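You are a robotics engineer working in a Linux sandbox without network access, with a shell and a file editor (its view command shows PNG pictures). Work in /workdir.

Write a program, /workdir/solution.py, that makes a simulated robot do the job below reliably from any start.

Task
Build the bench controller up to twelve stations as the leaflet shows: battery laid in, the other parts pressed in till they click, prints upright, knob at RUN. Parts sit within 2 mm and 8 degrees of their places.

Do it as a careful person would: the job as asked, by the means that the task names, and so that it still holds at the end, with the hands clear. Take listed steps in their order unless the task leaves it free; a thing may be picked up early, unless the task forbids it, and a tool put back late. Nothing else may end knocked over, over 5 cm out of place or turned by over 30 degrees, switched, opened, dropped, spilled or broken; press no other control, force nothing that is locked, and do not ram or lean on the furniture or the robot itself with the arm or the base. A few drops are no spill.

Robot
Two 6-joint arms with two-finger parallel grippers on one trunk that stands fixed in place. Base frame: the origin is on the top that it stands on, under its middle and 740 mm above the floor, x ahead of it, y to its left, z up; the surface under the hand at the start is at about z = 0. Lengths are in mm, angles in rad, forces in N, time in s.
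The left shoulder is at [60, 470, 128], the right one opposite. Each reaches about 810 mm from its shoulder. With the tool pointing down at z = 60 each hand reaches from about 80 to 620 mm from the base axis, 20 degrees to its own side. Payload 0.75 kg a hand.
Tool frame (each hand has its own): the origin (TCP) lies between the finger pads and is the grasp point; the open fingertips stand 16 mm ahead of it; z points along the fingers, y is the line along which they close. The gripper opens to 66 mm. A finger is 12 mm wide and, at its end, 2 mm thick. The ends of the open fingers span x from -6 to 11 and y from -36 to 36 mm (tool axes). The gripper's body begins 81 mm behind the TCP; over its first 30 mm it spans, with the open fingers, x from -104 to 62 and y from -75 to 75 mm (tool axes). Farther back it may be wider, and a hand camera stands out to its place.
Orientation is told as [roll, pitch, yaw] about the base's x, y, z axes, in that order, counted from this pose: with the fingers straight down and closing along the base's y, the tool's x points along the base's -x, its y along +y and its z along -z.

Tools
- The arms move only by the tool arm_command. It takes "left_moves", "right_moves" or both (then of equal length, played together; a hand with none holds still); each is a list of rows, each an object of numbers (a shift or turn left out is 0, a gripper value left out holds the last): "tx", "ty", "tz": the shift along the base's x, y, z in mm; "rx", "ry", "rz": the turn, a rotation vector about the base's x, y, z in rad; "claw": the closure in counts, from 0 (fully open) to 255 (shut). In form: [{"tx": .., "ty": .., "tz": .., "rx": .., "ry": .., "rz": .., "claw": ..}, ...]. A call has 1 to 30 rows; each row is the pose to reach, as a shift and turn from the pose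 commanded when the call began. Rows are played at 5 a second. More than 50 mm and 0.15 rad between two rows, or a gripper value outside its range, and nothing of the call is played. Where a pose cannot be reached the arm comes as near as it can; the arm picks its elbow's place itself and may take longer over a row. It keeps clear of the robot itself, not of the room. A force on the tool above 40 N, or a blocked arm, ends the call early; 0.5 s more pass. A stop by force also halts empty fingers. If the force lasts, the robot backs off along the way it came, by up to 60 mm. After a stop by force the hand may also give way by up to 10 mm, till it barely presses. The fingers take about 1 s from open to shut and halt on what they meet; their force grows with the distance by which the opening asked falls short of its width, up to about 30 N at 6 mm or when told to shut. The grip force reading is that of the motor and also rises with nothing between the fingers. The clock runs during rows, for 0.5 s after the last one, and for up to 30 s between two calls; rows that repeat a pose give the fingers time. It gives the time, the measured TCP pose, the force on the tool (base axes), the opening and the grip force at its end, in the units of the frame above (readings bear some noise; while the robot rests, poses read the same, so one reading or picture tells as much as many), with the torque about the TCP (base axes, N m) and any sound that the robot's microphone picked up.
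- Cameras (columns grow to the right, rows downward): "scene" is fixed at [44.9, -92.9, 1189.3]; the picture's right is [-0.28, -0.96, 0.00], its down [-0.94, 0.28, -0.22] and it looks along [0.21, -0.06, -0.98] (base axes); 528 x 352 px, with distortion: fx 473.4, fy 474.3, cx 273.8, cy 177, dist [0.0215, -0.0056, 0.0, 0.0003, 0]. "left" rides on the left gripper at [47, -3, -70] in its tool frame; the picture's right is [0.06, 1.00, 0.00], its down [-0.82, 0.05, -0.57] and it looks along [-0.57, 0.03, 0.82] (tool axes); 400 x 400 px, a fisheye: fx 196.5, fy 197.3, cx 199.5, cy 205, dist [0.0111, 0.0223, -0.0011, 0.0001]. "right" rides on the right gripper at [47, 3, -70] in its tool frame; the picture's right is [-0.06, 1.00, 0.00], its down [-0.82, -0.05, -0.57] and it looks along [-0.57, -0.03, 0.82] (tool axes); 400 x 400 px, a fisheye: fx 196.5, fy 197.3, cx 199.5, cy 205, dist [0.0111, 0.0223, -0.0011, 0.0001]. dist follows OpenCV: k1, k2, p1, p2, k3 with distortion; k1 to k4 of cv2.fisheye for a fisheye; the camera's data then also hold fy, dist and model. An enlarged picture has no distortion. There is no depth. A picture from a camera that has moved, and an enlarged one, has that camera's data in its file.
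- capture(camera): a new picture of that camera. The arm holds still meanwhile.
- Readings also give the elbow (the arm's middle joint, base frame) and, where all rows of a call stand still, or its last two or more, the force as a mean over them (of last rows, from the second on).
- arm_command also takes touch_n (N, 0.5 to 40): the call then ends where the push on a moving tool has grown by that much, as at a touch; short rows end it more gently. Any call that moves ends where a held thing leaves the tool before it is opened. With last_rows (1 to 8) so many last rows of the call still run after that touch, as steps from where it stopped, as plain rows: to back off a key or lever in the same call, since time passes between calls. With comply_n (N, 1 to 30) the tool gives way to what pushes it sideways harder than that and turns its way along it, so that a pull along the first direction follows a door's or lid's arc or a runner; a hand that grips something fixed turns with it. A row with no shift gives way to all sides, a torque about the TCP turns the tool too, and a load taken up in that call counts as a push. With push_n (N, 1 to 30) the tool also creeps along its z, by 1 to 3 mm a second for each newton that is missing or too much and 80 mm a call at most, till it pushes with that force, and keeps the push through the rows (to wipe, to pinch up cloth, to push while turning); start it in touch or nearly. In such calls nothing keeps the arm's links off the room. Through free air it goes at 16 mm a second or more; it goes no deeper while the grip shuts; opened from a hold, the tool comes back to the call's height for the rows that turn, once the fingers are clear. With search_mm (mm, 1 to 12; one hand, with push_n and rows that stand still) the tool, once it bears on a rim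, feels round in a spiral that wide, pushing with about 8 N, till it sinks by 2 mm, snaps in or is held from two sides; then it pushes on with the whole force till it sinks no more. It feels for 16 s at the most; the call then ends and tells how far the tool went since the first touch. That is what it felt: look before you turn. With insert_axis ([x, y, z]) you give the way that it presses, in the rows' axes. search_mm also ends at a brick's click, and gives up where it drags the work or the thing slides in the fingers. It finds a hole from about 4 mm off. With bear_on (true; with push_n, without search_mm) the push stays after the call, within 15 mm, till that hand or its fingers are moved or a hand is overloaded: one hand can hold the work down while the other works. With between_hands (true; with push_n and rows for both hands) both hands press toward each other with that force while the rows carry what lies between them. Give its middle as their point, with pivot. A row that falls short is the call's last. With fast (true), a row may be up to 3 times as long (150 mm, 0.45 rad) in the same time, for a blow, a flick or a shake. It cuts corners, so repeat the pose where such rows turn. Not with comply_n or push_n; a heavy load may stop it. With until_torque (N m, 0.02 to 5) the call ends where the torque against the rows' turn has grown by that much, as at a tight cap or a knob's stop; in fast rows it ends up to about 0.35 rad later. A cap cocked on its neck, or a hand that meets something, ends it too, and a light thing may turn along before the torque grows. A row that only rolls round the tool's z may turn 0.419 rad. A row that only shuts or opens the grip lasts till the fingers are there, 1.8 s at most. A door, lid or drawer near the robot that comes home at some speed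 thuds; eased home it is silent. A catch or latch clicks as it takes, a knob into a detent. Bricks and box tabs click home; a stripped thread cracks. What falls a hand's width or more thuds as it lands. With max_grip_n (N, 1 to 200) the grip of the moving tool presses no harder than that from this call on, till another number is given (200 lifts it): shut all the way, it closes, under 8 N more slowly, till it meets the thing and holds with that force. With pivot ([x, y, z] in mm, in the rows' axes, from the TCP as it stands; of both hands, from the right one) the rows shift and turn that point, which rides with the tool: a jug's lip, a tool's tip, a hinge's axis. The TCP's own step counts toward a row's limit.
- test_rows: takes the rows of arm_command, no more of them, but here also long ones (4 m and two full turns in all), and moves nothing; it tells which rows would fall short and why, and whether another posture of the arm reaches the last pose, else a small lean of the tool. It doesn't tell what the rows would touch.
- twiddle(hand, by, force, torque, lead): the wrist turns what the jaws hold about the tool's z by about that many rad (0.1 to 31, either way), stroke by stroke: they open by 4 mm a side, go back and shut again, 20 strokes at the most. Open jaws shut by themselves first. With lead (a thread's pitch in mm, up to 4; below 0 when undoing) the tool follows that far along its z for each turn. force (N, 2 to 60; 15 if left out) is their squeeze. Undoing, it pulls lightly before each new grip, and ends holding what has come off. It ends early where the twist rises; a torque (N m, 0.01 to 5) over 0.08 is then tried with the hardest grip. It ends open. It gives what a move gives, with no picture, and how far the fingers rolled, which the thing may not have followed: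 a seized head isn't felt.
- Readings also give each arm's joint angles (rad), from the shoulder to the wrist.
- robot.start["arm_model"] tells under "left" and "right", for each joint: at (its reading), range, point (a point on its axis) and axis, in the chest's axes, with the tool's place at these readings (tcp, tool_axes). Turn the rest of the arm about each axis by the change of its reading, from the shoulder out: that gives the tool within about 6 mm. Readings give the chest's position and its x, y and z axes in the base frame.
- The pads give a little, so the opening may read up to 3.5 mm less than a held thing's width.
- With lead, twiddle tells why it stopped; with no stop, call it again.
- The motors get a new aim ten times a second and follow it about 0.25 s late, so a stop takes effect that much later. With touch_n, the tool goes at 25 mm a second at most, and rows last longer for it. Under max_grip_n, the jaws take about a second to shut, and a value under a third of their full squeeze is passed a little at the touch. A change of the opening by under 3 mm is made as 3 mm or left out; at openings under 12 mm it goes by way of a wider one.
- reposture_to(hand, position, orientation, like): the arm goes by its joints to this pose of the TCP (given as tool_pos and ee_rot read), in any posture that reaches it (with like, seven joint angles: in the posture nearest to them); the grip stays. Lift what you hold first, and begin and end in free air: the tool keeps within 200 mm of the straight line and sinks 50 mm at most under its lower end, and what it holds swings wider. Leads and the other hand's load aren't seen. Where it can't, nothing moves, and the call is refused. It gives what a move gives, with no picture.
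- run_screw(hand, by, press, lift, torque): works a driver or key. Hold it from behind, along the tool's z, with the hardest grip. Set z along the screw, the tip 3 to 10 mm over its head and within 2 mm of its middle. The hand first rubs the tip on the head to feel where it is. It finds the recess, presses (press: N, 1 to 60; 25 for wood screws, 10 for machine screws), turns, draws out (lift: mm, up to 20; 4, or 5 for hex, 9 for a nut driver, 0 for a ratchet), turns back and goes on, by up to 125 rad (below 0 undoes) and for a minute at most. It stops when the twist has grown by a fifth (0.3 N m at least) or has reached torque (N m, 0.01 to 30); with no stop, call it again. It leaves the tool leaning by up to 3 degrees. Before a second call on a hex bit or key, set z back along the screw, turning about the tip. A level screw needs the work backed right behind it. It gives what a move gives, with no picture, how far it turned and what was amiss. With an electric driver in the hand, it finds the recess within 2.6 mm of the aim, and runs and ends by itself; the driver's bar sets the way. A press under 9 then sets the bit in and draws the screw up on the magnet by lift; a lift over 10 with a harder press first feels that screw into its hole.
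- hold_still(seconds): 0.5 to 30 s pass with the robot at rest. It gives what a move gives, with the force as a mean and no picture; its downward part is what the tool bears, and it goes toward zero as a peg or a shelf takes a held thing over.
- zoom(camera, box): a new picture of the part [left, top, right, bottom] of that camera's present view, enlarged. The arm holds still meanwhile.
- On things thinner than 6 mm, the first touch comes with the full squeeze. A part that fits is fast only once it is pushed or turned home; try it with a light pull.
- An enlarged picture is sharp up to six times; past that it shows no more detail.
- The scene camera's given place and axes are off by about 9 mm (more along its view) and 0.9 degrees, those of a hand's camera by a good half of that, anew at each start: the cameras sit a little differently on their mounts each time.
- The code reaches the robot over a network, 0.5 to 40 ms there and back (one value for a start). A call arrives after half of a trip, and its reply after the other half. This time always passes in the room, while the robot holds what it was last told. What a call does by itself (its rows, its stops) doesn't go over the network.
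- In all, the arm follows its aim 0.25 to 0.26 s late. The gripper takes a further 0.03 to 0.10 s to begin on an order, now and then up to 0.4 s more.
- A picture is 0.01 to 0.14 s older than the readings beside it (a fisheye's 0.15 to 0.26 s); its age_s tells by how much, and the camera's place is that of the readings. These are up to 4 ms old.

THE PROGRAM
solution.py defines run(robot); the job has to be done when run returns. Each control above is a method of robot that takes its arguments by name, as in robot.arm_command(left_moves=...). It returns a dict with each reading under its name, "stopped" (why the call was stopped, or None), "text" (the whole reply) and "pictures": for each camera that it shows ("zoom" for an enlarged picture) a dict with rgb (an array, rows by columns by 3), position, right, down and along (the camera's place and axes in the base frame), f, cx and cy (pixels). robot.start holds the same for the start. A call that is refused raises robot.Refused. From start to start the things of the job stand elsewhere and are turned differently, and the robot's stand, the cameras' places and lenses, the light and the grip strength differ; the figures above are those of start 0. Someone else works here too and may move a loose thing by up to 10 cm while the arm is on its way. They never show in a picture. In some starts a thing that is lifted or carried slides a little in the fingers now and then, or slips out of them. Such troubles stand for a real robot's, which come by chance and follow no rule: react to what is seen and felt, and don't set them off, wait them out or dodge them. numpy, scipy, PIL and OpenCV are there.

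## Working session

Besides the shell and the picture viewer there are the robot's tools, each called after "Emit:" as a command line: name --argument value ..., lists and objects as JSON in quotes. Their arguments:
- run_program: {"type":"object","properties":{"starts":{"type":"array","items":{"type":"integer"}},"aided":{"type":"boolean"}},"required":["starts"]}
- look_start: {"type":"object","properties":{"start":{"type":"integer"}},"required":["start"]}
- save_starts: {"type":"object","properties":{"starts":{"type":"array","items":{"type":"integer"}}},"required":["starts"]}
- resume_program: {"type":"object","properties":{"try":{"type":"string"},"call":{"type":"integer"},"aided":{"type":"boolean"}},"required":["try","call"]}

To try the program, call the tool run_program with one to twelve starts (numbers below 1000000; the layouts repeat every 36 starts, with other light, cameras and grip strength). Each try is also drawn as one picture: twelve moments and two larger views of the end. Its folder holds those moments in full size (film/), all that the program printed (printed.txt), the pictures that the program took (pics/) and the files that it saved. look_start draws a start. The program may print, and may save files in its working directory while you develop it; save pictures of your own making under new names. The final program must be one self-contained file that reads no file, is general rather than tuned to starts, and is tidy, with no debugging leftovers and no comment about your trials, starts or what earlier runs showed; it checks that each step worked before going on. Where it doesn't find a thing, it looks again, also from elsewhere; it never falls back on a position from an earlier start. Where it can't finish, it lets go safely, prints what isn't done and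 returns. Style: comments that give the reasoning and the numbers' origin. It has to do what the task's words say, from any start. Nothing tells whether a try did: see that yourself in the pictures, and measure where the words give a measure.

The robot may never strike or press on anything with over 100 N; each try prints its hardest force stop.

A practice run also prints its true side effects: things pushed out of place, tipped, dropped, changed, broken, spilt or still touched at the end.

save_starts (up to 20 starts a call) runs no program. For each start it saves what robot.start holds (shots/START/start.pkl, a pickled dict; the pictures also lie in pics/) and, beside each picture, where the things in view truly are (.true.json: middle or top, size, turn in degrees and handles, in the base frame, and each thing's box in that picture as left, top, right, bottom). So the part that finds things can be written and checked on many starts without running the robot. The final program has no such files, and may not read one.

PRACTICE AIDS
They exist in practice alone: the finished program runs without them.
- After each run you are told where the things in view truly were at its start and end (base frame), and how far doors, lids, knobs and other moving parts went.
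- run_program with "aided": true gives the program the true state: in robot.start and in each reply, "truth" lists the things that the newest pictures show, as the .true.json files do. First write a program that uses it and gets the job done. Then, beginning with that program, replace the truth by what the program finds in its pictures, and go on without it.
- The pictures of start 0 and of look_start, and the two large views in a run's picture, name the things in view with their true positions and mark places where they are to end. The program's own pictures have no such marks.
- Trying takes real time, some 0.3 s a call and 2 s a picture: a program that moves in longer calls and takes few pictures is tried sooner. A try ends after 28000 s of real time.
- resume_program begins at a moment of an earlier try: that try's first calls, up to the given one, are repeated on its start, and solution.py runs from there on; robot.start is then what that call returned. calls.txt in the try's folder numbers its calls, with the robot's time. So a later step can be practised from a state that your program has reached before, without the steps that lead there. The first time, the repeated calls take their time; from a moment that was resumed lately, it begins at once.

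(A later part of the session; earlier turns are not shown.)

```bash
cd /workdir && cat src/30_vision.py src/32_findhousing.py
```

```text
# ---------------------------------------------------------------------------------------------
# Measuring a shape's pose in a picture by its edges.
# ---------------------------------------------------------------------------------------------

class Picture:
    """An enlarged picture, which is free of distortion.

    camera is its pose in the base frame, and bench the colour that the bench has in it.
    """

    def __init__(self, data, camera, bench=None):
        self.rgb = data['rgb'].astype(np.float32)
        self.f, self.centre = data['f'], np.array([data['cx'], data['cy']])
        self.size = np.array(self.rgb.shape[1::-1])
        self.camera, self.bench = camera, bench

    def project(self, points):
        """Pixels of points that are given in the camera's frame."""
        return points[..., :2] / np.maximum(points[..., 2:], 1e-3) * self.f + self.centre

    def pixels(self, points):
        """Pixels of points that are given in the base frame."""
        return self.project(apply(inv(self.camera), points))

    def scale_at(self, point):
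        """Pixels per mm at a point of the base frame."""
        return self.f / max((point - self.camera[:3, 3]) @ self.camera[:3, 2], 20)

    def holds(self, pixels, margin=2):
        return ((pixels >= margin) & (pixels <= self.size - 1 - margin)).all(-1)

    def on_level(self, pixels, z):
        """Where the rays through these pixels meet the height z."""
        flat = (np.asarray(pixels) - self.centre) / self.f
        rays = np.concatenate([flat, np.ones_like(flat[..., :1])], -1) @ self.camera[:3, :3].T
        eye = self.camera[:3, 3]
        return eye + rays * (z - eye[2]) / np.minimum(rays[..., 2:], -1e-3)


def stated_camera(data):
    """A camera's pose as a picture's data state it; their rounded axes are squared up."""
    U, _, V = np.linalg.svd(np.array([data['right'], data['down'], data['along']]).T)
    return pose(data['position'], U @ V)


def sample(image, pixels):
    pixels = pixels.astype(np.float32)
    return cv2.remap(image, pixels[..., 0], pixels[..., 1], cv2.INTER_LINEAR,
                     borderMode=cv2.BORDER_REPLICATE)


class Edges:
    """The edge pieces of a shape at pose T that lie in a picture.

    blockers are (solid, pose) pairs that may stand in the way; prints whose tag is in `covered`
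    are left out.
    """

    def __init__(self, picture, shape, T, blockers=(), covered=()):
        seen = inv(picture.camera) @ T
        k, points, out, outline = shape.edges_from(inv(seen)[:3, 3])
        in_camera = apply(seen, points)
        keep = picture.holds(picture.project(in_camera)) & (in_camera[:, 2] > 20)
        if covered:
            keep &= ~np.isin(shape.tag[k], list(covered))
        for solid, place in blockers:
            back = inv(place)
            keep &= ~solid.hides(apply(back @ T, points), apply(back, picture.camera[:3, 3]), 0.5)
        self.picture, self.shape = picture, shape
        self.index, self.points, self.outline = k[keep], points[keep], outline[keep]
        self.pixels = picture.project(in_camera[keep])
        half = shape.along[self.index] * shape.length[self.index, None] / 2
        self.half = picture.project(apply(seen, self.points + half)) - self.pixels
        self.normal = unit(self.half[:, ::-1] * [1, -1])
        outward = picture.project(apply(seen, self.points + 0.1 * out[keep])) - self.pixels
        self.normal[(self.normal * outward).sum(1) < 0] *= -1

    def candidates(self, reach, most=4):
        """Offsets (px) and strengths (0 to 1) of the clearest steps across each piece."""
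        across = np.arange(-math.ceil(reach) - 8, math.ceil(reach) + 9)
        line = self.pixels[:, None] + across[:, None] * self.normal[:, None]
        profile = np.mean([sample(self.picture.rgb, line + t * self.half[:, None])
                           for t in np.linspace(-0.86, 0.86, 7)], 0)
        # Taking off the broad slope leaves sharp steps and drops soft shadows.
        broad, narrow = (ndimage.gaussian_filter1d(profile, width, axis=1, order=1, mode='nearest')
                         for width in (4.0, 1.0))
        fall, contrast = -narrow, self.shape.contrast[self.index]
        slope = np.where(contrast.any(1)[:, None], (fall * contrast[:, None]).sum(2),
                         np.linalg.norm(fall, axis=2))
        a, b, c = slope[:, 6:-8], slope[:, 7:-7], slope[:, 8:-6]
        floor = 0.8 + 0.006 * profile[:, 7:-7].mean(2)  # what grain gives, in grey levels a pixel
        sharp = b - np.maximum((broad * unit(narrow)).sum(2), 0)[:, 7:-7]
        clear = np.where((b > a) & (b >= c) & (sharp > 0), sharp / floor, 0)
        offset = across[7:-7] + 0.5 * (a - c) / np.minimum(a - 2 * b + c, -1e-6)
        best = np.argsort(-clear, 1)[:, :most]
        clear, offset = np.take_along_axis(clear, best, 1), np.take_along_axis(offset, best, 1)
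        # Sharpening leaves faint echoes beside a strong step, so each counts against the strongest.
        strength = clear ** 2 / (clear ** 2 + 1 + (0.25 * clear[:, :1]) ** 2)
        return np.where(clear > 0, offset, 0), strength


class Fit:
    """A shape's pose in the base frame as found in one picture.

    support is the share of its edges that were found, count how many were looked for, and
    information the inverse covariance that they give, for a step in the shape's own frame.
    """

    def __init__(self, T, support=0.0, count=0, information=None, edges=None, found=None):
        self.T, self.support, self.count = T, support, count
        self.information, self.edges, self.found = information, edges, found


def fit_edges(picture, shape, T, hold, reach, blockers=(), covered=(), prior=None):
    """Moves the pose T till the shape's edges lie on the picture's.

    The search begins `reach` pixels to either side and narrows by halves. Each piece is drawn
    to all steps near it by their likelihood, so clutter and missing edges do little harm.
    `hold` (see stiffness) ties the result to `prior`, or to T.
    """
    prior, to_camera = T if prior is None else prior, inv(picture.camera)
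    while True:
        edges = Edges(picture, shape, T, blockers, covered)
        if len(edges.index) < 8:
            return Fit(T)
        offset, strength = edges.candidates(reach + 1)
        for spread in np.maximum(reach * np.array([0.6, 0.5, 0.4, 0.3]), 0.6):
            seen = to_camera @ T
            X = apply(seen, edges.points)
            miss = offset - ((picture.project(X) - edges.pixels) * edges.normal).sum(1)[:, None]
            like = strength * np.exp(-0.5 * (miss / spread) ** 2)
            share = like / (like.sum(1, keepdims=True) + 0.15)
            depth = -(edges.normal * X[:, :2]).sum(1) / X[:, 2]
            push = np.c_[edges.normal, depth] * (picture.f / X[:, 2:]) @ seen[:3, :3]
            # Pieces of one edge err together, so none is trusted to better than a pixel.
            noise = max(spread, 1.0)
            J = np.c_[push, np.cross(edges.points, push)] / noise
            information = (J * share.sum(1)[:, None]).T @ J
            pull = J.T @ (share * miss).sum(1) / noise - hold.T @ hold @ unstep(inv(prior) @ T)
            T = T @ step(np.linalg.solve(information + hold.T @ hold, pull))
        if reach <= 2:
            # The shapes are true to about 0.15 mm.
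            slack = np.hypot(0.8, 0.15 * picture.f / X[:, 2:])
            found = (strength * np.exp(-0.5 * (miss / slack) ** 2)).max(1)
            return Fit(T, found.mean(), len(found), information, edges, found)
        reach = max(reach / 2, 2)


def top_view(picture, T, size, scale):
    """The picture laid on the x-y plane of pose T (size in mm, scale in px/mm), and its mask."""
    u, v = np.meshgrid(*[(np.arange(round(s * scale)) + 0.5) / scale - s / 2 for s in size])
    pixels = picture.pixels(apply(T, np.dstack([u, v, 0 * u])))
    return sample(picture.rgb, np.clip(pixels, -9, 9999)), picture.holds(pixels, 0)


def find_housing(picture, blockers=()):
    """Finds the housing, which faces the robot somewhere in front of it, by its light panel."""
    scale, size, plane = 0.25, np.array([900, 1300]), pose((350, 0, PANEL_Z))
    view, mask = top_view(picture, plane, size, 2 * scale)
    grey = np.where(mask, view.mean(2), picture.rgb.mean()).astype(np.float32)
    grey = cv2.GaussianBlur(cv2.resize(grey, None, fx=0.5, fy=0.5), (0, 0), 1)
    # Greys as against the bench's: the box, the panel, its key bar and its display.
    patches = [(rect(0, 0, 320, 252), 0.8), (rect(0, 0, *HOUSING_SIZE), 0.25),
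               (rect(34, 57.5, 208, 93), 0.9), (rect(-18, 46, 96, 22), 0.5), (rect(-18, 81, 64, 34), 0.5)]
    guesses = []
    for yaw in np.arange(-150, -29, 6) * DEG:
        pattern = np.zeros((103, 103), np.float32)
        for outline, value in patches:
            corners = outline @ turn(EZ * yaw)[:2, :2].T * scale + 51
            cv2.fillConvexPoly(pattern, np.round(corners * 8).astype(np.int32), value, shift=3)
        window = (pattern > 0) / np.count_nonzero(pattern)
        pattern[pattern > 0] -= pattern[pattern > 0].mean()
        variance = cv2.filter2D(grey * grey, -1, window) - cv2.filter2D(grey, -1, window) ** 2
        _, score, _, at = cv2.minMaxLoc(cv2.filter2D(grey, -1, pattern) / np.sqrt(variance + 100))
        shift = (np.array(at) + 0.5) / scale - size / 2
        guesses.append((score, plane @ pose((*shift, -PANEL_Z), turn(EZ * yaw))))
    fits = []
    for _, T in sorted(guesses, key=lambda g: -g[0])[:4]:
        pixel = picture.f / np.linalg.norm(T[:3, 3] - picture.camera[:3, 3])
        hold = stiffness([20, 20, 20, 0.06, 0.06, 0.1])
        rough = fit_edges(picture, HOUSING_OUTLINE, T, hold, max(20 * pixel, 6), blockers)
        fits.append(fit_edges(picture, HOUSING, rough.T, hold, 4, blockers))
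    return max(fits, key=lambda fit: fit.support * fit.count)


def find_leaflet(picture, housing):
    """The leaflet's pose in the housing's frame: x along its foot, y up its slope.

    It stands behind the housing, and the two dark figures in its lowest row give it away.
    """
    spots = np.array(list(itertools.product(np.arange(-204, 205, 12), np.arange(12, 97, 12))))
    dark = (np.abs(np.abs(spots) - [101, 53]) < [46, 33]).all(1)
    grey = cv2.GaussianBlur(picture.rgb.mean(2), (0, 0), 1)
    shifts = level(np.array(list(itertools.product(range(-120, 121, 4), range(160, 341, 3)))), 0)
    guesses = []
    for yaw in np.arange(-20, 20.1, 1.25) * DEG:
        T = pose(R=turn(EZ * yaw) @ turn(EX * LEAFLET_SLOPE))
        seen = sample(grey, picture.pixels(apply(housing, apply(T, level(spots, 0)) + shifts[:, None])))
        score = seen[:, ~dark].mean(1) - seen[:, dark].mean(1)
        guesses.append((score.max(), pose(shifts[score.argmax()]) @ T))
    return max(guesses, key=lambda guess: guess[0])[1]
```

```bash
cd /workdir && cat src/34_findpart.py src/40_gripper.py src/45_room.py
```

```text
def likeness(rgb, bench, kind):
    """How like the kind's colour (0 to 1) each pixel is, in light or in shade."""
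    colour = (rgb + 4) / bench
    brightness = np.linalg.norm(colour, axis=-1) / np.linalg.norm(kind.colour)
    hue_error = np.linalg.norm(unit(colour) - unit(kind.colour), axis=-1)
    # Glare pales a colour, so the stronger it is the more it may differ.
    allowed = 0.07 + 0.25 * np.linalg.norm(unit(kind.colour) - unit(LIGHTER))
    return np.clip(2.5 - 2 * hue_error / allowed, 0, 1) * np.clip((2.0 - brightness) / 0.5, 0, 1)


def evidence(fit):
    """How well a fit explains the picture: edges found count for it, missing ones against.

    An outline or a bold print always shows, while a crease between like faces often doesn't.
    """
    if not fit.count:
        return -1.0
    edges = fit.edges
    length = np.linalg.norm(edges.half, axis=1)
    expected = np.where(edges.outline | edges.shape.bold[edges.index], 0.6, 0.3)
    return length @ (fit.found - expected) / edges.picture.scale_at(fit.T[:3, 3]) * 2


def rough_poses(picture, kind, foot, reach, blockers, most=12):
    """The likeliest ways that a part lies within reach (mm) of foot, by the edges' directions."""
    shape, scale = kind.shape, 24 / kind.shape.radius  # a turn of 10 degrees is then 4 px at most
    shift, centre = round(reach * scale), foot + EZ * shape.middle[2]
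    # The picture is redrawn as if the camera looked straight at the place.
    half = 36 + shift
    along = centre - picture.camera[:3, 3]
    right = unit(np.cross(picture.camera[:3, 1], along))
    camera = pose(picture.camera[:3, 3], np.c_[right, np.cross(unit(along), right), unit(along)])
    f = scale * np.linalg.norm(along)
    u, v = np.meshgrid(*[(np.arange(2 * half + 1) - half) / f] * 2)
    blurred = cv2.GaussianBlur(picture.rgb, (0, 0), max(0.4 * picture.scale_at(centre) / scale, 0.3))
    rgb = sample(blurred, picture.pixels(apply(camera, np.dstack([u, v, np.ones_like(u)]))))
    small = Picture(dict(rgb=rgb, f=f, cx=half, cy=half), camera)
    gx, gy = cv2.Sobel(rgb, -1, 1, 0) / 8, cv2.Sobel(rgb, -1, 0, 1) / 8
    layers = []
    for angle in np.arange(12) * math.pi / 12:
        across = ((gx * math.cos(angle) + gy * math.sin(angle)) ** 2).sum(2)
        lengthwise = (gx * gx + gy * gy).sum(2) - across
        layers.append(cv2.blur(across / (across + 8 * lengthwise + 40), (3, 3)))
    layers.append(likeness(rgb, picture.bench, kind))
    windows = np.lib.stride_tricks.sliding_window_view(np.array(layers), (2 * shift + 1,) * 2, (1, 2))

    def gather(layer, pixels, weights):
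        x, y = np.clip(np.round(pixels).astype(int) - shift, 0, 72).T
        return np.tensordot(weights.astype(np.float32), windows[layer, y, x], 1)

    poses = []
    for rest in kind.rests:
        turns = []
        for yaw in np.arange(0, 10 if kind.is_round and abs(rest[2, 2]) > 0.9 else 360, 10) * DEG:
            T = pose(foot, turn(EZ * yaw)) @ rest
            edges = Edges(small, shape, T, blockers)
            length = np.linalg.norm(edges.half, axis=1)
            layer = np.round(np.arctan2(*edges.normal.T[::-1]) * 12 / math.pi).astype(int) % 12
            rim, out = edges.pixels[edges.outline], 1.5 * edges.normal[edges.outline]
            score = (gather(layer, edges.pixels, length) - 0.3 * length.sum()
                     + 0.5 * gather(12, rim - out, length[edges.outline])
                     - 0.5 * gather(12, rim + out, length[edges.outline]))
            _, best, _, at = cv2.minMaxLoc(score)
            turns.append((best, pose(small.on_level(np.array(at) + 36.0, centre[2]) - centre) @ T))
        poses += [t for i, t in enumerate(turns)
                  if t[0] >= max(turns[i - 1][0], turns[(i + 1) % len(turns)][0])]
    return [T for _, T in sorted(poses, key=lambda p: -p[0])[:most]]


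def fit_lying(picture, kind, T, blockers, reach=2.5, slack=0.3):
    """Fits a part that rests on something level; slack (mm) is how well its height is known."""
    about_middle = pose(-apply(T, kind.shape.middle)) @ T
    hold = stiffness([10, 10, slack, 0.01 * slack, 0.01 * slack, 0.2], about_middle)
    return fit_edges(picture, kind.shape, T, hold, reach * picture.scale_at(T[:3, 3]), blockers)


def find_part(picture, kind, foot, reach, blockers=(), slack=0.3):
    """Fits of the ways that a part near foot may lie, the best first."""
    fits = [fit_lying(picture, kind, T, blockers, max(2, kind.shape.radius / 9), slack)
            for T in rough_poses(picture, kind, foot, reach, blockers)]
    return sorted(fits, key=evidence, reverse=True)


def shows(fit, kind):
    """Whether a fit is of a real part: its outline is there, with the part's colour inside."""
    if not fit.count or fit.edges.outline.sum() < 8:
        return False
    edges, picture = fit.edges, fit.edges.picture
    inside = picture.pixels(apply(fit.T, edges.points)) - 1.5 * picture.scale_at(fit.T[:3, 3]) * edges.normal
    colour = likeness(sample(picture.rgb, inside[None, edges.outline]), picture.bench, kind).mean()
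    return fit.found[edges.outline].mean() > 0.55 and colour > 0.3


def spots(view, seen, bench, kind):
    """Rows and columns where a top view (2 mm a pixel) may show a part, the likeliest first."""
    if kind is KNOB:  # it is as black as a module, and told from one in the close picture
        return []
    if kind is WHITE_BLOCK:  # it has the bench's colour, but the bench has no fine detail
        grey = view.mean(2) / bench.mean()
        like = np.minimum(np.abs(cv2.GaussianBlur(grey, (0, 0), 0.8) - cv2.GaussianBlur(grey, (0, 0), 2)) * 40, 1)
    else:
        like = likeness(view, bench, kind)
    like, size = (like * seen).astype(np.float32), kind.shape.radius / 2
    score = cv2.GaussianBlur(like, (0, 0), 0.3 * size) - cv2.GaussianBlur(like, (0, 0), 1.3 * size)
    peaks = np.argwhere((score == ndimage.maximum_filter(score, round(2 * size))) & (score > 0.3))
    return sorted(map(tuple, peaks), key=lambda peak: -score[peak])[:2 if kind is WHITE_BLOCK else 8]


# ---------------------------------------------------------------------------------------------
# The gripper. Here its frame has the origin midway between the fingertips, 16 mm ahead of the
# TCP, since the fingers toe in and grip with their ends.
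# ---------------------------------------------------------------------------------------------

TIP_AHEAD = 16.0
FULL_OPENING = 66.0
DOWN = np.diag([-1.0, 1.0, -1.0])  # the tool's axes at roll, pitch and yaw 0


def finger_solids(opening, length=60.0):
    """The two wedges, as fitted to their outlines in the hand cameras."""
    def ring(side, back):
        near, far = 5.1 + 0.215 * back, -5.1 - 0.337 * back
        inner, outer = opening / 2 + 0.08 + 0.096 * back, opening / 2 + 1.5 + 0.437 * back
        return level(rect((near + far) / 2, side * (inner + outer) / 2, near - far, outer - inner), -back)
    return [Solid(ring(side, length), ring(side, 0)) for side in (-1, 1)]


def find_fingers(picture, opening):
    """The gripper's pose in a picture whose camera pose is given in the gripper's own frame."""
    shape = Shape(finger_solids(opening, 36), spacing=1.5)
    shape.sharp[:] = False  # black on black: only the outlines show, and not those of the cut ends
    shape.contrast[:] = unit(DARKER)
    shape.tag = np.where(shape.axis[:, 2] < -35, 'cut', '')
    hold = stiffness([4, 4, 4, 0.006, 0.006, 0.006], inv(picture.camera))  # the mount's stated errors
    fits = [fit_edges(picture, shape, pose(shift), hold, 24, covered=['cut'], prior=np.eye(4))
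            for shift in [(0, 0, 0), (6, 0, 0), (-6, 0, 0), (0, 6, 0), (0, -6, 0)]]
    return max(fits, key=lambda fit: fit.support)


# ---------------------------------------------------------------------------------------------
# Keeping clear: the hand is a cloud of points and all else is boxes.
# ---------------------------------------------------------------------------------------------

def box_points(low, high, spacing):
    """A grid of points on a box's faces."""
    axes = [np.linspace(a, b, math.ceil((b - a) / spacing) + 1) for a, b in zip(low, high)]
    grid = np.array(list(itertools.product(*axes)))
    return grid[((grid == low) | (grid == high)).any(1)]


# The gripper's body within its stated bounds, as the other hand's camera shows it: the rail, the
# camera, the bracket opposite, and the motors up to the wrist.
BODY_POINTS = np.vstack([box_points(low, high, 26) for low, high in [
    ((-26, -75, -123), (24, 75, -97)), ((35, -18, -108), (59, 18, -86)),
    ((-107, -44, -152), (-55, 44, -110)), ((-45, -38, -250), (33, 38, -150))]])
# One shut finger's four long edges; it tapers over its last 54 mm, and its carriage is 58 mm wide.
FINGER_POINTS = np.array([
    (x, y, -back) for back in (0, 3, 6, 10, 14, 19, 25, 32, 42, 54, 68, 84)
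    for x in ((5.1 + 0.215 * back, 0, -5.1 - 0.337 * back) if back < 60 else (29, 0, -29))
    for y in (0.096 * back, 1.5 + 0.437 * min(back, 54))])


def finger_points(opening):
    one = FINGER_POINTS + EY * opening / 2
    return np.vstack([one, one * [1, -1, 1]])


def box(T, corners, padding=0.0):
    """An obstacle: the box around corners that are given in the frame T, padded all round."""
    low, high = np.min(corners, 0), np.max(corners, 0)
    return inv(T @ pose((low + high) / 2)), (high - low) / 2, padding


class Room:
    """The obstacles at one moment; the bench itself is the plane z = 0."""

    def __init__(self, boxes):
        self.frames, self.halves, self.paddings = map(np.array, zip(*boxes))

    def distances(self, points, which=slice(None)):
        frames = self.frames[which]
        out = np.abs(frames[:, :3, :3] @ points.T + frames[:, :3, 3:]) - self.halves[which, :, None]
        return (np.sqrt((np.maximum(out, 0) ** 2).sum(1)) + np.minimum(out.max(1), 0)
                - self.paddings[which, None])

    def clearance(self, points):
        """The least distance of the points from the boxes, told up to 30 mm."""
        middle = points.mean(0, keepdims=True)
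        near = self.distances(middle)[:, 0] < np.linalg.norm(points - middle, axis=1).max() + 30
        return self.distances(points, near).min(initial=30)

    def hides(self, points, eye, grow=0.0):
        """Which points lie in or behind a box, grown by that much, as seen from the eye."""
        hidden = np.zeros(len(points), bool)
        for frame, half in zip(self.frames, self.halves + 0.85 * self.paddings[:, None] + grow):
            start = apply(frame, points)
            way = apply(frame, eye) - start + 1e-9
            a, b = (-half - start) / way, (half - start) / way
            hidden |= np.minimum(a, b).max(1, initial=0) < np.maximum(a, b).min(1, initial=1)
        return hidden


def fixture_boxes(shoulders, scene_camera):
    """The arms' eight-sided feet and motors, and the mast that carries the scene camera."""
    axis = np.cross(EZ, unit(scene_camera - EZ * 100))
    boxes = [box(pose(), [(0, 0, -60), (0, 0, 45)], 53), box(pose(), [(0, 0, 0), (0, 0, 110)], 45),
             box(pose(EZ * 100, turn(unit(axis) * math.asin(np.linalg.norm(axis)))), [(0, 0, 0), (0, 0, 600)], 35)]
    for shoulder in shoulders:
        foot = shoulder * [1, 1, 0]
        boxes += [box(pose(foot, turn(EZ * k * 45 * DEG)), [(-103, -42, 0), (103, 42, 20)]) for k in range(4)]
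        boxes.append(box(pose(foot), [(0, 0, 0), (0, 0, 90)], 80))
    return boxes


def housing_boxes(housing, leaflet):
    """The housing with its board and cover posts, and what stands behind it."""
    solids = [*HOUSING.screens, prism(rect(0, 0, *HOUSING_SIZE), 0, 52), prism(rect(34, -83, 208, 23), 0, 64),
              prism(rect(0, 0, 342, 240), 0, 15), prism(rect(88, 58, 6, 6), 0, 88)]
    solids += [prism(rect(x, y, 7, 7), 0, 80) for x in (-70, 138.5) for y in (-104, -1)]
    # Stock is kept in the bench's two back corners, so the hands stay out of these.
    solids += [prism(rect(x, 400, 250, 200), 0, 110) for x in (-490, 490)]
    return ([box(housing, solid.corners) for solid in solids]
            + [box(housing @ leaflet, [(-212, 0, -150), (212, 310, 0)], 4)])
```

```bash
cd /workdir && cat src/50_arm.py src/55_calibration.py
```

```text
# ---------------------------------------------------------------------------------------------
# An arm. Its links and joint ranges are those of robot.start['arm_model']. The six joints are
# waist, shoulder, elbow, forearm roll, wrist pitch and tool roll.
# ---------------------------------------------------------------------------------------------

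UPPER_ARM, FOREARM, HAND = np.array([59.55, 0, 300]), 300.0, 199.8
TCP_TO_GRIPPER = pose((3.1, 0, TIP_AHEAD))  # the fingers' ends span x from -6 to 11
# The ranges less room for corrections; the wrist also keeps off its singularity at pitch 0.
JOINTS_LOW = np.array([-2.2, -1.2, 0.36, -2.3, 0.2, -2.9])
JOINTS_HIGH = np.array([2.2, 1.16, 2.9, 2.3, 2.08, 2.9])
# Measured in small steps: friction holds a joint till its aim is this far ahead (the low end of
# what was seen, so that corrections don't overshoot), and gravity shifts that band by SAG.
FRICTION_LAG = np.array([2, 11, 5, 2, 3, 3]) * 1e-3
SAG = np.array([0, 6, 3, 0, 8, 0]) * 1e-3
# N mm a rad, from how the torque read at each joint grows with its distance from its aim.
JOINT_STIFFNESS = np.array([43, 265, 227, 78, 50, 10]) * 1e3


class Setback(Exception):
    """A step did not go as planned; the work goes on from a new look."""


class Arm:
    def __init__(self, robot, side):
        self.robot, self.side, self.sign = robot, side, 1 if side == 'left' else -1
        self.shoulder = np.array([60.0, 470 * self.sign, 128])
        self.offsets, self.stand = np.zeros(6), np.eye(4)  # its errors, see Calibration
        self.heading = np.zeros(6)  # the way that each joint last went
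        self.sounds, self.awkward = '', []  # what was heard, and postures in which a step failed
        self.read(robot.start)
        self.aim, self.swaying = self.q - SAG, False
        self.lens = robot.start['pictures'][side]
        self.stated_mount = inv(self.links(self.q)[0] @ TCP_TO_GRIPPER) @ stated_camera(self.lens)
        self.mount, self.bench_colour = self.stated_mount, None

    def links(self, q):
        """The TCP's pose, and a point and the direction of each joint's axis."""
        upper = turn(EZ * q[0]) @ turn(EY * q[1])
        fore = upper @ turn(EY * q[2])
        rolled = fore @ turn(EZ * q[3])
        hand = rolled @ turn(EY * q[4]) @ turn(EZ * q[5])
        elbow = self.shoulder + upper @ UPPER_ARM
        wrist = elbow + fore[:, 2] * FOREARM
        return (pose(wrist + hand[:, 2] * HAND, hand),
                np.array([self.shoulder, self.shoulder, elbow, wrist, wrist, wrist]),
                np.array([EZ, upper[:, 1], upper[:, 1], fore[:, 2], rolled[:, 1], hand[:, 2]]))

    def jacobian(self, q, point):
        """Shift and turn (base axes) of a point that rides on the hand, for each joint."""
        _, points, axes = self.links(q)
        return np.c_[np.cross(axes, point - points), axes].T

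    def gripper(self, q=None):
        """Where the gripper truly is at these joint readings, or now."""
        return self.stand @ self.links((self.q if q is None else q) + self.offsets)[0] @ TCP_TO_GRIPPER

    def solve(self, gripper, leeway=0.0):
        """The joint readings that put the gripper there, elbow up; None if it can't be reached."""
        gripper = inv(self.stand) @ gripper
        R = gripper[:3, :3]
        x, y, z = gripper[:3, 3] - R @ (TCP_TO_GRIPPER[:3, 3] + EZ * HAND) - self.shoulder
        upper, span = math.hypot(*UPPER_ARM), math.hypot(x, y, z)
        if not 20 < span < upper + FOREARM:
            return None
        slope, waist = math.atan2(math.hypot(x, y), z), math.atan2(y, x)
        shoulder = (slope - math.acos((upper ** 2 + span ** 2 - FOREARM ** 2) / (2 * upper * span))
                    - math.atan2(UPPER_ARM[0], UPPER_ARM[2]))
        fore = slope + math.acos((FOREARM ** 2 + span ** 2 - upper ** 2) / (2 * FOREARM * span))
        M = (turn(EZ * waist) @ turn(EY * fore)).T @ R
        q = np.array([waist, shoulder, fore - shoulder, math.atan2(M[1, 2], M[0, 2]),
                      math.atan2(math.hypot(M[0, 2], M[1, 2]), M[2, 2]),
                      math.atan2(M[2, 1], -M[2, 0])]) - self.offsets
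        return q if ((q > JOINTS_LOW - leeway) & (q < JOINTS_HIGH + leeway)).all() else None

    def refine(self, tcp):
        """The joints are read to 1 mrad only; this brings them in line with the finer TCP pose."""
        now = self.links(self.q)[0]
        weight = np.array([1, 1, 1, 200, 200, 200])
        J = self.jacobian(self.q, now[:3, 3]) * weight[:, None]
        self.q = self.q + np.linalg.solve(J.T @ J + 400 * np.eye(6), J.T @ (gap(now, tcp) * weight))

    def read(self, reply):
        mirror = np.array([-self.sign, 1, 1, -self.sign, 1, -self.sign])
        self.q = np.array(reply[f'{self.side}_joint angles'])[[0, 1, 3, 4, 5, 6]] * mirror
        roll, pitch, yaw = reply[f'{self.side}_ee_rot']
        self.refine(pose(reply[f'{self.side}_tool_pos'],
                         turn(EZ * yaw) @ turn(EY * pitch) @ turn(EX * roll) @ DOWN))
        self.opening, self.reply = reply[f'{self.side}_grip_width'], reply
        self.sounds += reply.get('heard') or ''

    def play(self, aims, opening=None, **options):
        """Sends joint aims as rows, 20 to a call so that a row's turn stays under half a turn."""
        for first in range(0, len(aims), 20):
            start, part = self.links(self.aim)[0], aims[first:first + 20]
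            rows = [dict(zip(('tx', 'ty', 'tz', 'rx', 'ry', 'rz'), gap(start, self.links(q)[0]).tolist()))
                    for q in part]
            if opening is not None:
                rows[0]['claw'] = round(255 * (1 - min(max(opening / FULL_OPENING, 0), 1)))
            self.read(self.robot.arm_command(**{f'{self.side}_moves': rows}, **options))
            self.aim, self.swaying = part[-1], True
            if self.reply['stopped'] or 'out of reach' in self.reply['text']:
                self.aim, self.heading = self.q - SAG, np.zeros(6)
                return False
        return True

    def between(self, a, b, stride=44.0):
        """Evenly spaced joint values after a and up to b, within a row's 50 mm and 0.15 rad."""
        count = 1
        while True:
            qs = np.linspace(a, b, count + 1)
            poses = [self.links(q)[0] for q in qs]
            moves = np.linalg.norm(np.reshape(list(map(gap, poses, poses[1:])), (-1, 2, 3)), axis=2)
            excess = (moves / [stride, 0.14]).max()
            if excess <= 1:
                return list(qs[1:])
            count = math.ceil(count * excess)

    def move(self, path, stride=44.0, opening=None, trust=0.7):
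        """Goes through free air by these joint readings, aiming ahead by what friction takes."""
        aims, last = [self.aim], self.q
        for q in path:
            self.heading = np.where(np.abs(q - last) > 0.0015 + FRICTION_LAG / 8, np.sign(q - last), self.heading)
            aims += self.between(aims[-1], q - SAG + FRICTION_LAG * self.heading, stride)
            last = q
        if len(aims) > 2:  # the soft arm overshoots unless it eases in
            aims.insert(-1, 0.2 * aims[-2] + 0.8 * aims[-1])
        if not self.play(aims[1:], opening):
            if not self.reply['stopped']:
                self.awkward.append(last)
            raise Setback(f'the {self.side} arm fell short: {self.reply["stopped"] or "out of reach"}')
        # The robot doesn't tell its aim, so that is reckoned anew from where the arm came to rest.
        # Each aim errs by some 2 mrad by chance, which is why one move isn't trusted in full.
        self.aim = self.aim + trust * (self.q - last)

    def settle(self, gripper, within=(0.7, 1.5, 0.025), tries=8):
        """Corrects the gripper's pose till it is within so many mm across, mm in height and rad."""
        for _ in range(tries):
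            miss = gap(self.gripper(), gripper)
            if (np.array([math.hypot(*miss[:2]), abs(miss[2]), np.linalg.norm(miss[3:])]) < within).all():
                return True
            self.move([self.reach(gripper)], trust=0.6)
        return False

    def reach(self, gripper):
        q = self.solve(gripper, leeway=0.05)
        if q is None:
            raise Setback(f'out of the {self.side} arm\'s reach')
        return q

    def straight(self, gripper, stride=20.0, **options):
        """Moves the fingertips along a straight line."""
        start = self.gripper()
        way = gap(start, gripper)
        shares = np.linspace(0, 1, math.ceil(np.linalg.norm(way[:3]) / stride) + 1)[1:]
        self.move([self.reach(pose(start[:3, 3] + s * way[:3], turn(s * way[3:]) @ start[:3, :3]))
                   for s in shares], **options)

    def lifted(self, q, height):
        """Joint readings with the fingertips that much higher; at full stretch the hand leans out."""
        G = raised(self.gripper(q), height)
        outward = unit(np.cross(G[:3, 3] - self.shoulder, EZ))
        for lean in (0, 0.06, -0.06, 0.12, -0.12, 0.2, -0.2, 0.3, -0.3, 0.45, -0.45):
            higher = self.solve(pose(G[:3, 3], turn(outward * lean) @ G[:3, :3]), leeway=0.04)
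            if higher is not None and np.abs(higher - q).max() < 1.2:
                return higher
        return q

    def lean(self, rest, force):
        """Aims beyond `rest` by what each joint gives under that force, to push straight down."""
        tips = (self.links(self.q)[0] @ TCP_TO_GRIPPER)[:3, 3]
        return self.play(self.between(self.aim, rest - force * self.jacobian(self.q, tips)[2] / JOINT_STIFFNESS))

    def push(self):
        """How hard the hand bears down."""
        return self.reply[f'{self.side}_contact_force'][2]

    def reluctance(self, q):
        """A cost that steers away from postures in which a step has failed."""
        return sum(4 * max(0, 1 - np.linalg.norm((q - bad) * [4, 4, 4, 1, 1, 0.5])) for bad in self.awkward)

    def set_fingers(self, opening):
        self.play([self.aim], opening)

    def look(self, point, radius):
        """An enlarged picture of the ball around a point; the lens is close to equidistant."""
        ray = apply(inv(self.gripper() @ self.mount), point)
        f, size = self.lens['f'], self.lens['rgb'].shape[0]
        centre = [self.lens['cx'], self.lens['cy']] + unit(ray[:2]) * f * math.acos(unit(ray)[2])
        half = np.clip(f * math.atan2(radius, np.linalg.norm(ray)), size / 12, size / 4)
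        centre = np.clip(centre, half + 20, size - half - 20)
        return self.zoom([*(centre - half), *(centre + half)])

    def zoom(self, box):
        if self.swaying:  # a picture is up to 0.26 s older than the readings that go with it
            self.read(self.robot.hold_still(seconds=0.5))
            self.swaying = False
        data = self.robot.zoom(camera=self.side, box=[float(v) for v in box])['pictures']['zoom']
        self.refine(stated_camera(data) @ inv(TCP_TO_GRIPPER @ self.stated_mount))
        return Picture(data, self.gripper() @ self.mount, self.bench_colour)

    def fingers(self):
        """The fingers as they stand in the camera's way."""
        return [(solid, self.gripper()) for solid in finger_solids(self.opening, 75)]


class Calibration:
    """Solves for both arms' joint offsets and camera mounts, and for the housing's place.

    The fingertips lie millimetres and degrees from where they are read, but a constant offset
    at each joint accounts for that to about 0.5 mm. Every sighting of the housing, which stands
    still, tells of the offsets, and every sighting of the fingers tells of the mount.
    """

    # Spreads of the unknowns. For each arm: the offsets, the wrist's being the larger, the
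    # mount's stated errors, and a shift and tilt of the whole arm.
    # Then the housing, which stands level on the bench.
    SPREADS = np.array(([0.012] * 3 + [0.04] * 3 + [5] * 3 + [0.008] * 3
                        + [5, 5, 1.5, 0.004, 0.004, 0.001]) * 2
                       + [30, 30, 0.3, 0.001, 0.001, 0.1])

    def __init__(self, arms, housing):
        self.arms, self.sightings, self.x = arms, [], np.zeros(42)
        self.first = self.housing = pose(housing[:3, 3] * [1, 1, 0], turn(EZ * rotvec(housing)[2]))

    def add(self, arm, picture, fit, of_fingers=False):
        seen = inv(picture.camera) @ fit.T
        # On top of the picture's own errors, the readings are good to 0.2 mm and 1 mrad.
        play = np.linalg.inv(stiffness([0.2] * 3 + [0.001] * 3, seen))
        covariance = 2 * np.linalg.inv(fit.information + 1e-3 * np.eye(6)) + play @ play.T
        if of_fingers:  # their shape is too roughly known to tell how the camera is turned
            covariance += np.diag([0, 0, 0, 0.01, 0.01, 0.01]) ** 2
        weight = np.linalg.inv(np.linalg.cholesky(covariance))
        self.sightings.append((arm, None if of_fingers else arm.q, seen, weight))
        for _ in range(10):
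            if self.improve() < 0.003:
                break

    def improve(self):
        """One Gauss-Newton step, in which sightings that disagree with the rest count less."""
        normal, pull = np.diag(self.SPREADS ** -2), -self.x / self.SPREADS ** 2
        for arm, q, seen, weight in self.sightings:
            J, at = np.zeros((6, 42)), 18 * self.arms.index(arm)
            J[:, at + 6:at + 12] = stiffness(np.ones(6), inv(seen))
            if q is None:
                miss = unstep(inv(arm.mount @ seen))
            else:
                T = arm.gripper(q) @ arm.mount @ seen
                miss = unstep(inv(T) @ self.housing)
                J[:, at:at + 6] = np.kron(np.eye(2), T[:3, :3].T) @ arm.jacobian(q + arm.offsets, T[:3, 3])
                J[:, at + 12:at + 18] = stiffness(np.ones(6), inv(T) @ pose(arm.shoulder))
                J[:, 36:] = -np.eye(6)
            J, miss = weight @ J, weight @ miss
            share = min(1, 4 / max(np.linalg.norm(miss), 1e-9))
            normal, pull = normal + share * J.T @ J, pull + share * J.T @ miss
        change = np.linalg.solve(normal, pull)
        self.x = self.x + change
        for arm, x in zip(self.arms, self.x[:36].reshape(2, 18)):
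            arm.offsets, arm.mount = x[:6], arm.stated_mount @ step(x[6:12])
            arm.stand = pose(arm.shoulder) @ step(x[12:]) @ pose(-arm.shoulder)
        self.housing = self.first @ step(self.x[36:])
        return np.abs(change / self.SPREADS).max()
```

```bash
cd /workdir && cat src/60_bench.py src/65_scout.py
```

```text
# ---------------------------------------------------------------------------------------------
# Getting about. One arm works at a time, while the other is parked.
# ---------------------------------------------------------------------------------------------

PARKED = np.array([0, -0.5, 1.9, 0, 1.74, 0])  # the tool points down at about (280, +-470, 260)


def effort(a, b):
    """Roughly the seconds that a move between two sets of joint values takes."""
    return np.linalg.norm((a - b) * [2.2, 2.2, 2, 1.4, 1.4, 1.4])


class Bench:
    """The two arms, what is known of the things around them, and moving and looking among these."""

    def __init__(self, robot):
        self.robot = robot
        self.arms = [Arm(robot, 'left'), Arm(robot, 'right')]
        self.calibration, self.leaflet, self.parts = None, None, []

    @property
    def housing(self):
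        return self.calibration.housing

    def room(self, without=None):
        boxes = fixture_boxes([arm.shoulder for arm in self.arms], self.robot.start['pictures']['scene']['position'])
        if self.calibration:
            boxes += housing_boxes(self.housing, self.leaflet)
        return Room(boxes + [box(place, solid.corners) for solid, place in self.part_solids(without)])

    def part_solids(self, without=None):
        return [(solid, part.T) for part in self.parts if part is not without for solid in part.kind.shape.solids]

    def blockers(self, arm, picture, point, radius, without=None):
        """What hides some of the ball around a point in the arm's picture."""
        solids = arm.fingers() + self.part_solids(without) + [(solid, self.housing) for solid in HOUSING.screens]
        return [(solid, place) for solid, place in solids
                if solid.hides(apply(inv(place), [point]), apply(inv(place), picture.camera[:3, 3]), radius)[0]]

    @staticmethod
    def leeway(arm, q, room, hand):
        """How far the hand (points in the gripper's frame) and the forearm are from anything."""
        points, (_, joints, _) = apply(arm.gripper(q), hand), arm.links(q)
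        forearm = room.distances(np.linspace(joints[2], joints[3], 8)).min() - 35
        return min(room.clearance(points), points[:, 2].min(), forearm)

    def route(self, arm, goal, room, hand):
        """The lowest of some ways to the goal that is clear; None if none is."""
        def ways():
            yield []
            for a, b in sorted(itertools.product((20, 70, 120, 180), repeat=2), key=sum):
                yield [arm.lifted(start, a), arm.lifted(goal, b)]
            yield [arm.lifted(start, 120), *[np.r_[q[0], PARKED[1:5], q[5]] for q in (start, goal)],
                   arm.lifted(goal, 120)]

        def margin(q):
            # The arm cuts corners by about a centimetre; the given ends may be nearer to things.
            tips = arm.gripper(q)[:3, 3]
            return min(22, *[free - 2 + 0.12 * np.linalg.norm(tips - end) for end, free in ends])

        start = arm.q
        ends = [(arm.gripper(q)[:3, 3], self.leeway(arm, q, room, hand)) for q in (start, goal)]
        for way in ways():
            stops = [start, *way, goal]
            if all(self.leeway(arm, q, room, hand) > margin(q)
                   for a, b in zip(stops, stops[1:]) for q in arm.between(a, b, 25)):
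                return stops[1:]
        return None

    def travel(self, arm, goal, opening=FULL_OPENING, part=None, grasp=None):
        """Goes to these joint readings with the fingers so far open, or with a part in that grasp."""
        for other in self.arms:
            if other is not arm and np.abs(other.q - PARKED)[:3].max() > 0.1:
                self.park(other)
        hand = [BODY_POINTS, finger_points(arm.opening if part else opening)]
        if part:
            hand.append(apply(inv(grasp), part.hull))
        way = self.route(arm, goal, self.room(part), np.vstack(hand))
        if way is None:
            arm.awkward.append(goal)
            raise Setback(f'no clear way for the {arm.side} arm')
        arm.move(way, opening=None if part else opening)

    def park(self, arm):
        goal = np.r_[PARKED[:5], np.clip(arm.q[5], -1.5, 1.5)]
        way = self.route(arm, goal, self.room(), np.vstack([BODY_POINTS, finger_points(arm.opening)]))
        arm.move(way or [arm.lifted(arm.q, 120), np.r_[arm.q[0], goal[1:]], goal])

    def viewpoints(self, arm, point, distance, leans, without=None):
        """Joint readings at which the tool points at a place from that far and the camera sees it."""
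        room, options = self.room(without), []
        hand = np.vstack([BODY_POINTS, finger_points(FULL_OPENING)])
        for lean, bearing, roll in itertools.product(leans, range(0, 360, 45), range(0, 360, 45)):
            if lean or not bearing:
                R = turn(turn(EZ * bearing * DEG) @ EX * lean * DEG) @ turn(EZ * roll * DEG) @ DOWN
                q = arm.solve(pose(point - R[:, 2] * distance, R))
                if q is not None:
                    options.append((effort(arm.q, q) + 0.02 * abs(lean - leans[0]) + 2 * arm.reluctance(q), q))
        for _, q in sorted(options, key=lambda option: option[0]):
            eye = (arm.gripper(q) @ arm.mount)[:3, 3]
            if (self.leeway(arm, q, room, hand) > 25
                    and not room.hides([point + unit(eye - point) * 22], eye, grow=6)[0]):
                yield q

    def sight_housing(self, arm, point, radius, reach):
        """Looks at the housing around a point and adds that to the calibration, if it shows well."""
        picture, blockers = arm.look(point, radius), arm.fingers()
        hold, scale = stiffness([20] * 3 + [0.1] * 3), picture.scale_at(point)
        rough = fit_edges(picture, HOUSING_OUTLINE, self.housing, hold, reach * scale, blockers)
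        fit = fit_edges(picture, HOUSING, rough.T, hold, 2.5 * scale, blockers)
        if fit.support < 0.7:
            fit = fit_edges(picture, HOUSING, find_housing(picture, blockers).T, hold, 3, blockers)
        note('housing', arm, picture, fit)
        if fit.support < 0.7 or fit.count < 120:
            return False
        self.calibration.add(arm, picture, fit)
        return True

    def sight_fingers(self, arm):
        picture = arm.zoom((100, 130, 300, 330))
        picture.camera = arm.mount
        arm.bench_colour = np.percentile(picture.rgb.reshape(-1, 3), 75, axis=0)
        fit = find_fingers(picture, arm.opening)
        note('fingers', arm, picture, fit)
        if fit.support > 0.8:
            self.calibration.add(arm, picture, fit, of_fingers=True)
        return fit.support > 0.8

    def calibrate(self):
        # The hand that is further over on its own side goes first, out of the other's way.
        for arm in sorted(self.arms, key=lambda arm: -arm.sign * arm.gripper()[1, 3]):
            self.park(arm)
        data = self.robot.capture(camera='scene')['pictures']['scene']
        picture = Picture(data, stated_camera(data))
        fit = find_housing(picture)
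        note('scene', None, picture, fit)
        self.calibration, self.leaflet = Calibration(self.arms, fit.T), find_leaflet(picture, fit.T)
        for arm in self.arms:
            found = 0
            for roll in (0, 1, -1, 2, -2):
                self.travel(arm, arm.reach(pose((330, 470 * arm.sign, 110), turn(EZ * roll) @ DOWN)))
                found += self.sight_fingers(arm)
                if found == 2:
                    break
            seen = []
            for u, v, distance, lean in [(0, 0, 220, 0), (0, 0, 150, 25), (-60, -60, 100, 0), (40, 40, 110, 35),
                                         (60, -60, 100, 20), (-80, 40, 120, 40), (0, -40, 90, 0), (0, 0, 130, 30)]:
                point = apply(self.housing, (u, v, RIM_Z))
                options = list(itertools.islice(self.viewpoints(arm, point, distance, (lean, lean + 20)), 40))
                if not options:
                    continue
                q = max(options, key=lambda q: min([np.linalg.norm(q - s) for s in seen], default=0) - 0.2 * effort(arm.q, q))
                self.travel(arm, q)
                if self.sight_housing(arm, point, 0.75 * (distance + 90), reach=30 if len(seen) < 2 else 8):
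                    seen.append(q)


# ---------------------------------------------------------------------------------------------
# Finding the loose parts with the hand cameras.
# ---------------------------------------------------------------------------------------------

class Part:
    """A part that has been seen; socket is where it has been fitted, if it has."""

    def __init__(self, kind, T):
        self.kind, self.socket = kind, None
        self.hull = box_points(kind.shape.corners.min(0), kind.shape.corners.max(0), 12)
        self.put(T)

    def put(self, T):
        """It has just come to lie there, so earlier pictures of it no longer count."""
        self.T, self.guesses, self.views, self.lead = T, [T], [], 0.0

    @property
    def middle(self):
        return apply(self.T, self.kind.shape.middle)

    def same(self, A, B):
        """Whether two poses are one way of lying."""
        shape, columns = self.kind.shape, [2] if self.kind.is_round else [0, 1, 2]
        return (np.linalg.norm(apply(A, shape.middle) - apply(B, shape.middle)) < 5
                and np.abs(A[:3, columns] - B[:3, columns]).max() < 0.3)

    def weigh(self, picture, blockers, reach):
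        """Takes the pose that best explains all its pictures; returns the fit in this new one.

        Several ways of lying can look alike from one side; lead is the best one's margin.
        """
        self.views = self.views[-3:] + [(picture, blockers)]
        found = find_part(picture, self.kind, self.middle * [1, 1, 0], reach, blockers)
        tried, ranking = [], []
        for T in [fit.T for fit in found[:5]] + self.guesses:
            if not any(self.same(T, other) for other in tried):
                tried.append(T)
                fits = [fit_lying(view, self.kind, T, hiding) for view, hiding in self.views]
                ranking.append((sum(map(evidence, fits)), fits[-1]))
        ranking.sort(key=lambda entry: -entry[0])
        score, best = ranking[0]
        self.lead = score - max([s for s, fit in ranking if not self.same(fit.T, best.T)], default=0)
        self.T, self.guesses = best.T, [fit.T for _, fit in ranking[:5]]
        return best


class Scout:
    """Searches the bench for parts and keeps the bench's list of them up to date."""

    KINDS = [COVER, BATTERY, LINK, CAP, FUSE, GREEN_BLOCK, MODULE, KNOB, WHITE_BLOCK]

    def __init__(self, bench):
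        self.bench = bench

    def missing(self):
        """The kinds of which fewer are known than the job takes."""
        return [kind for kind in self.KINDS if sum(part.kind is kind for part in self.bench.parts)
                < sum(socket.kind is kind for socket in JOB)]

    def on_bench(self, points):
        """The bench is 1.4 m wide with the housing in its middle; beyond the leaflet is out of reach."""
        u, v, _ = apply(inv(self.bench.housing), points).T
        return (np.abs(u) < 650) & (v < 330) & (points[:, 0] > 0)

    def arms_for(self, point):
        """The arms, the better placed first; changing arms takes time, so the one at work is favoured."""
        return sorted(self.bench.arms, key=lambda arm: np.linalg.norm(point - arm.shoulder)
                      - 150 * (np.abs(arm.q - PARKED)[:3].max() > 0.1))

    def survey(self, distance):
        """Scans the bench from that far, place by place, till nothing is missing or all is seen."""
        bench = self.bench
        cells = level(np.array(list(itertools.product(range(15, 720, 30), range(-810, 811, 30)))), 10)
        cells = cells[self.on_bench(cells) & (bench.room().distances(cells).min(0) > 14)]
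        last = bench.arms[1].shoulder
        while len(cells) and self.missing():
            # Next comes the place with the most unseen bench around it, and not far to go.
            apart = np.linalg.norm(cells[:, None] - cells, axis=2)
            index = np.argmax(np.sqrt((apart < 0.7 * distance).sum(1)) - np.linalg.norm(cells - last, axis=1) / 110)
            last, done = cells[index], apart[index] < 50
            view = next(((arm, q) for arm in self.arms_for(last)
                         for q in bench.viewpoints(arm, last, distance, (0, 20, 35, 50))), None)
            if view:
                try:
                    bench.travel(*view)
                    done |= self.in_view(view[0], self.scan(view[0], last, 0.7 * distance + 70), cells, 14)
                except Setback as setback:
                    print(f'Passing over a view: {setback}.')
            cells = cells[~done]

    def in_view(self, arm, picture, points, margin):
        """Which points of the bench the picture shows, with so many mm to spare around them."""
        eye = picture.camera[:3, 3]
        seen = picture.holds(picture.pixels(points), margin) & self.on_bench(points)
        seen &= np.linalg.norm(points - eye, axis=1) < 1.5 * eye[2]
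        for solid, place in arm.fingers():  # being three times nearer, they need a third of the margin
            seen[seen] = ~solid.hides(apply(inv(place), points[seen]), apply(inv(place), eye), margin / 3)
        seen[seen] = ~self.bench.room().hides(points[seen], eye, margin * 0.7)
        return seen

    def scan(self, arm, point, radius):
        """Takes a wide picture around a point, and a close one of each new spot of a part's colour."""
        picture = arm.look(point, radius)
        plane, count = pose((*point[:2], 10)), round(1.5 * radius)
        view, _ = top_view(picture, plane, (2 * count, 2 * count), 0.5)
        across = np.arange(count) * 2 + 1 - count
        grid = apply(plane, level(np.dstack(np.meshgrid(across, across)).reshape(-1, 2), 0))
        seen = self.in_view(arm, picture, grid, 5).reshape(count, count)
        if seen.sum() < 200:
            return picture
        arm.bench_colour = picture.bench = np.percentile(view[seen], 65, axis=0)
        note('scan', arm, picture, point=point, radius=radius)
        for kind in self.KINDS:
            for row, column in spots(view, seen, picture.bench, kind):
                if seen[row, column] and self.identify(arm, kind, grid[row * count + column]):
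                    seen = self.in_view(arm, picture, grid, 5).reshape(count, count)
        return picture

    def identify(self, arm, kind, point):
        """Adds the part that lies at this point, if one of that colour does."""
        reach = 8 + 0.25 * kind.shape.radius
        radius = kind.shape.radius + reach
        picture = arm.look(point, radius + 10)
        blockers = self.bench.blockers(arm, picture, point, radius)
        rivals = [Part(k, pose(point * [1, 1, 0]) @ k.rests[0]) for k in ([MODULE, KNOB] if kind is MODULE else [kind])]
        fit, part = max(((part.weigh(picture, blockers, reach), part) for part in rivals),
                        key=lambda entry: evidence(entry[0]))
        note('identify', arm, picture, fit, name=part.kind.name, point=point, ok=shows(fit, part.kind), lead=part.lead)
        if shows(fit, part.kind):
            self.bench.parts.append(part)
        return part in self.bench.parts

    def check(self, arm, part):
        """Looks at a known part from where the arm is; if it has gone, scans for it round about."""
        point, radius = part.middle, part.kind.shape.radius + 8
        picture = arm.look(point, radius + 8)
        fit = part.weigh(picture, self.bench.blockers(arm, picture, point, radius, part), 6)
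        note('check', arm, picture, fit, name=part.kind.name, point=point, ok=shows(fit, part.kind), lead=part.lead)
        if not shows(fit, part.kind):
            self.bench.parts.remove(part)
            raise Lost(f'the {part.kind.name} is not where it was', part.kind, point)

    def examine(self, part):
        """Looks at a part once more, from as new a side as can be reached."""
        point = part.middle
        sides = [unit(view.camera[:3, 3] - point) for view, _ in part.views]

        def merit(arm, q):
            side = unit((arm.gripper(q) @ arm.mount)[:3, 3] - point)
            return (min([np.linalg.norm(side - s) for s in sides] + [0.9]) - 2 * max(0.62 - side[2], 0)
                    - 0.05 * effort(arm.q, q) - arm.reluctance(q))

        for distance, arm in itertools.product((50, 100, 160), self.arms_for(point)):
            options = list(self.bench.viewpoints(arm, point, distance + part.kind.shape.radius, (0, 20, 40), part))
            if options:
                self.bench.travel(arm, max(options, key=lambda q: merit(arm, q)))
                return self.check(arm, part)


class Lost(Setback):
    """A part of that kind has to be looked for, beginning at the point."""

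    def __init__(self, text, kind, point):
        super().__init__(text)
        self.kind, self.point = kind, point
```

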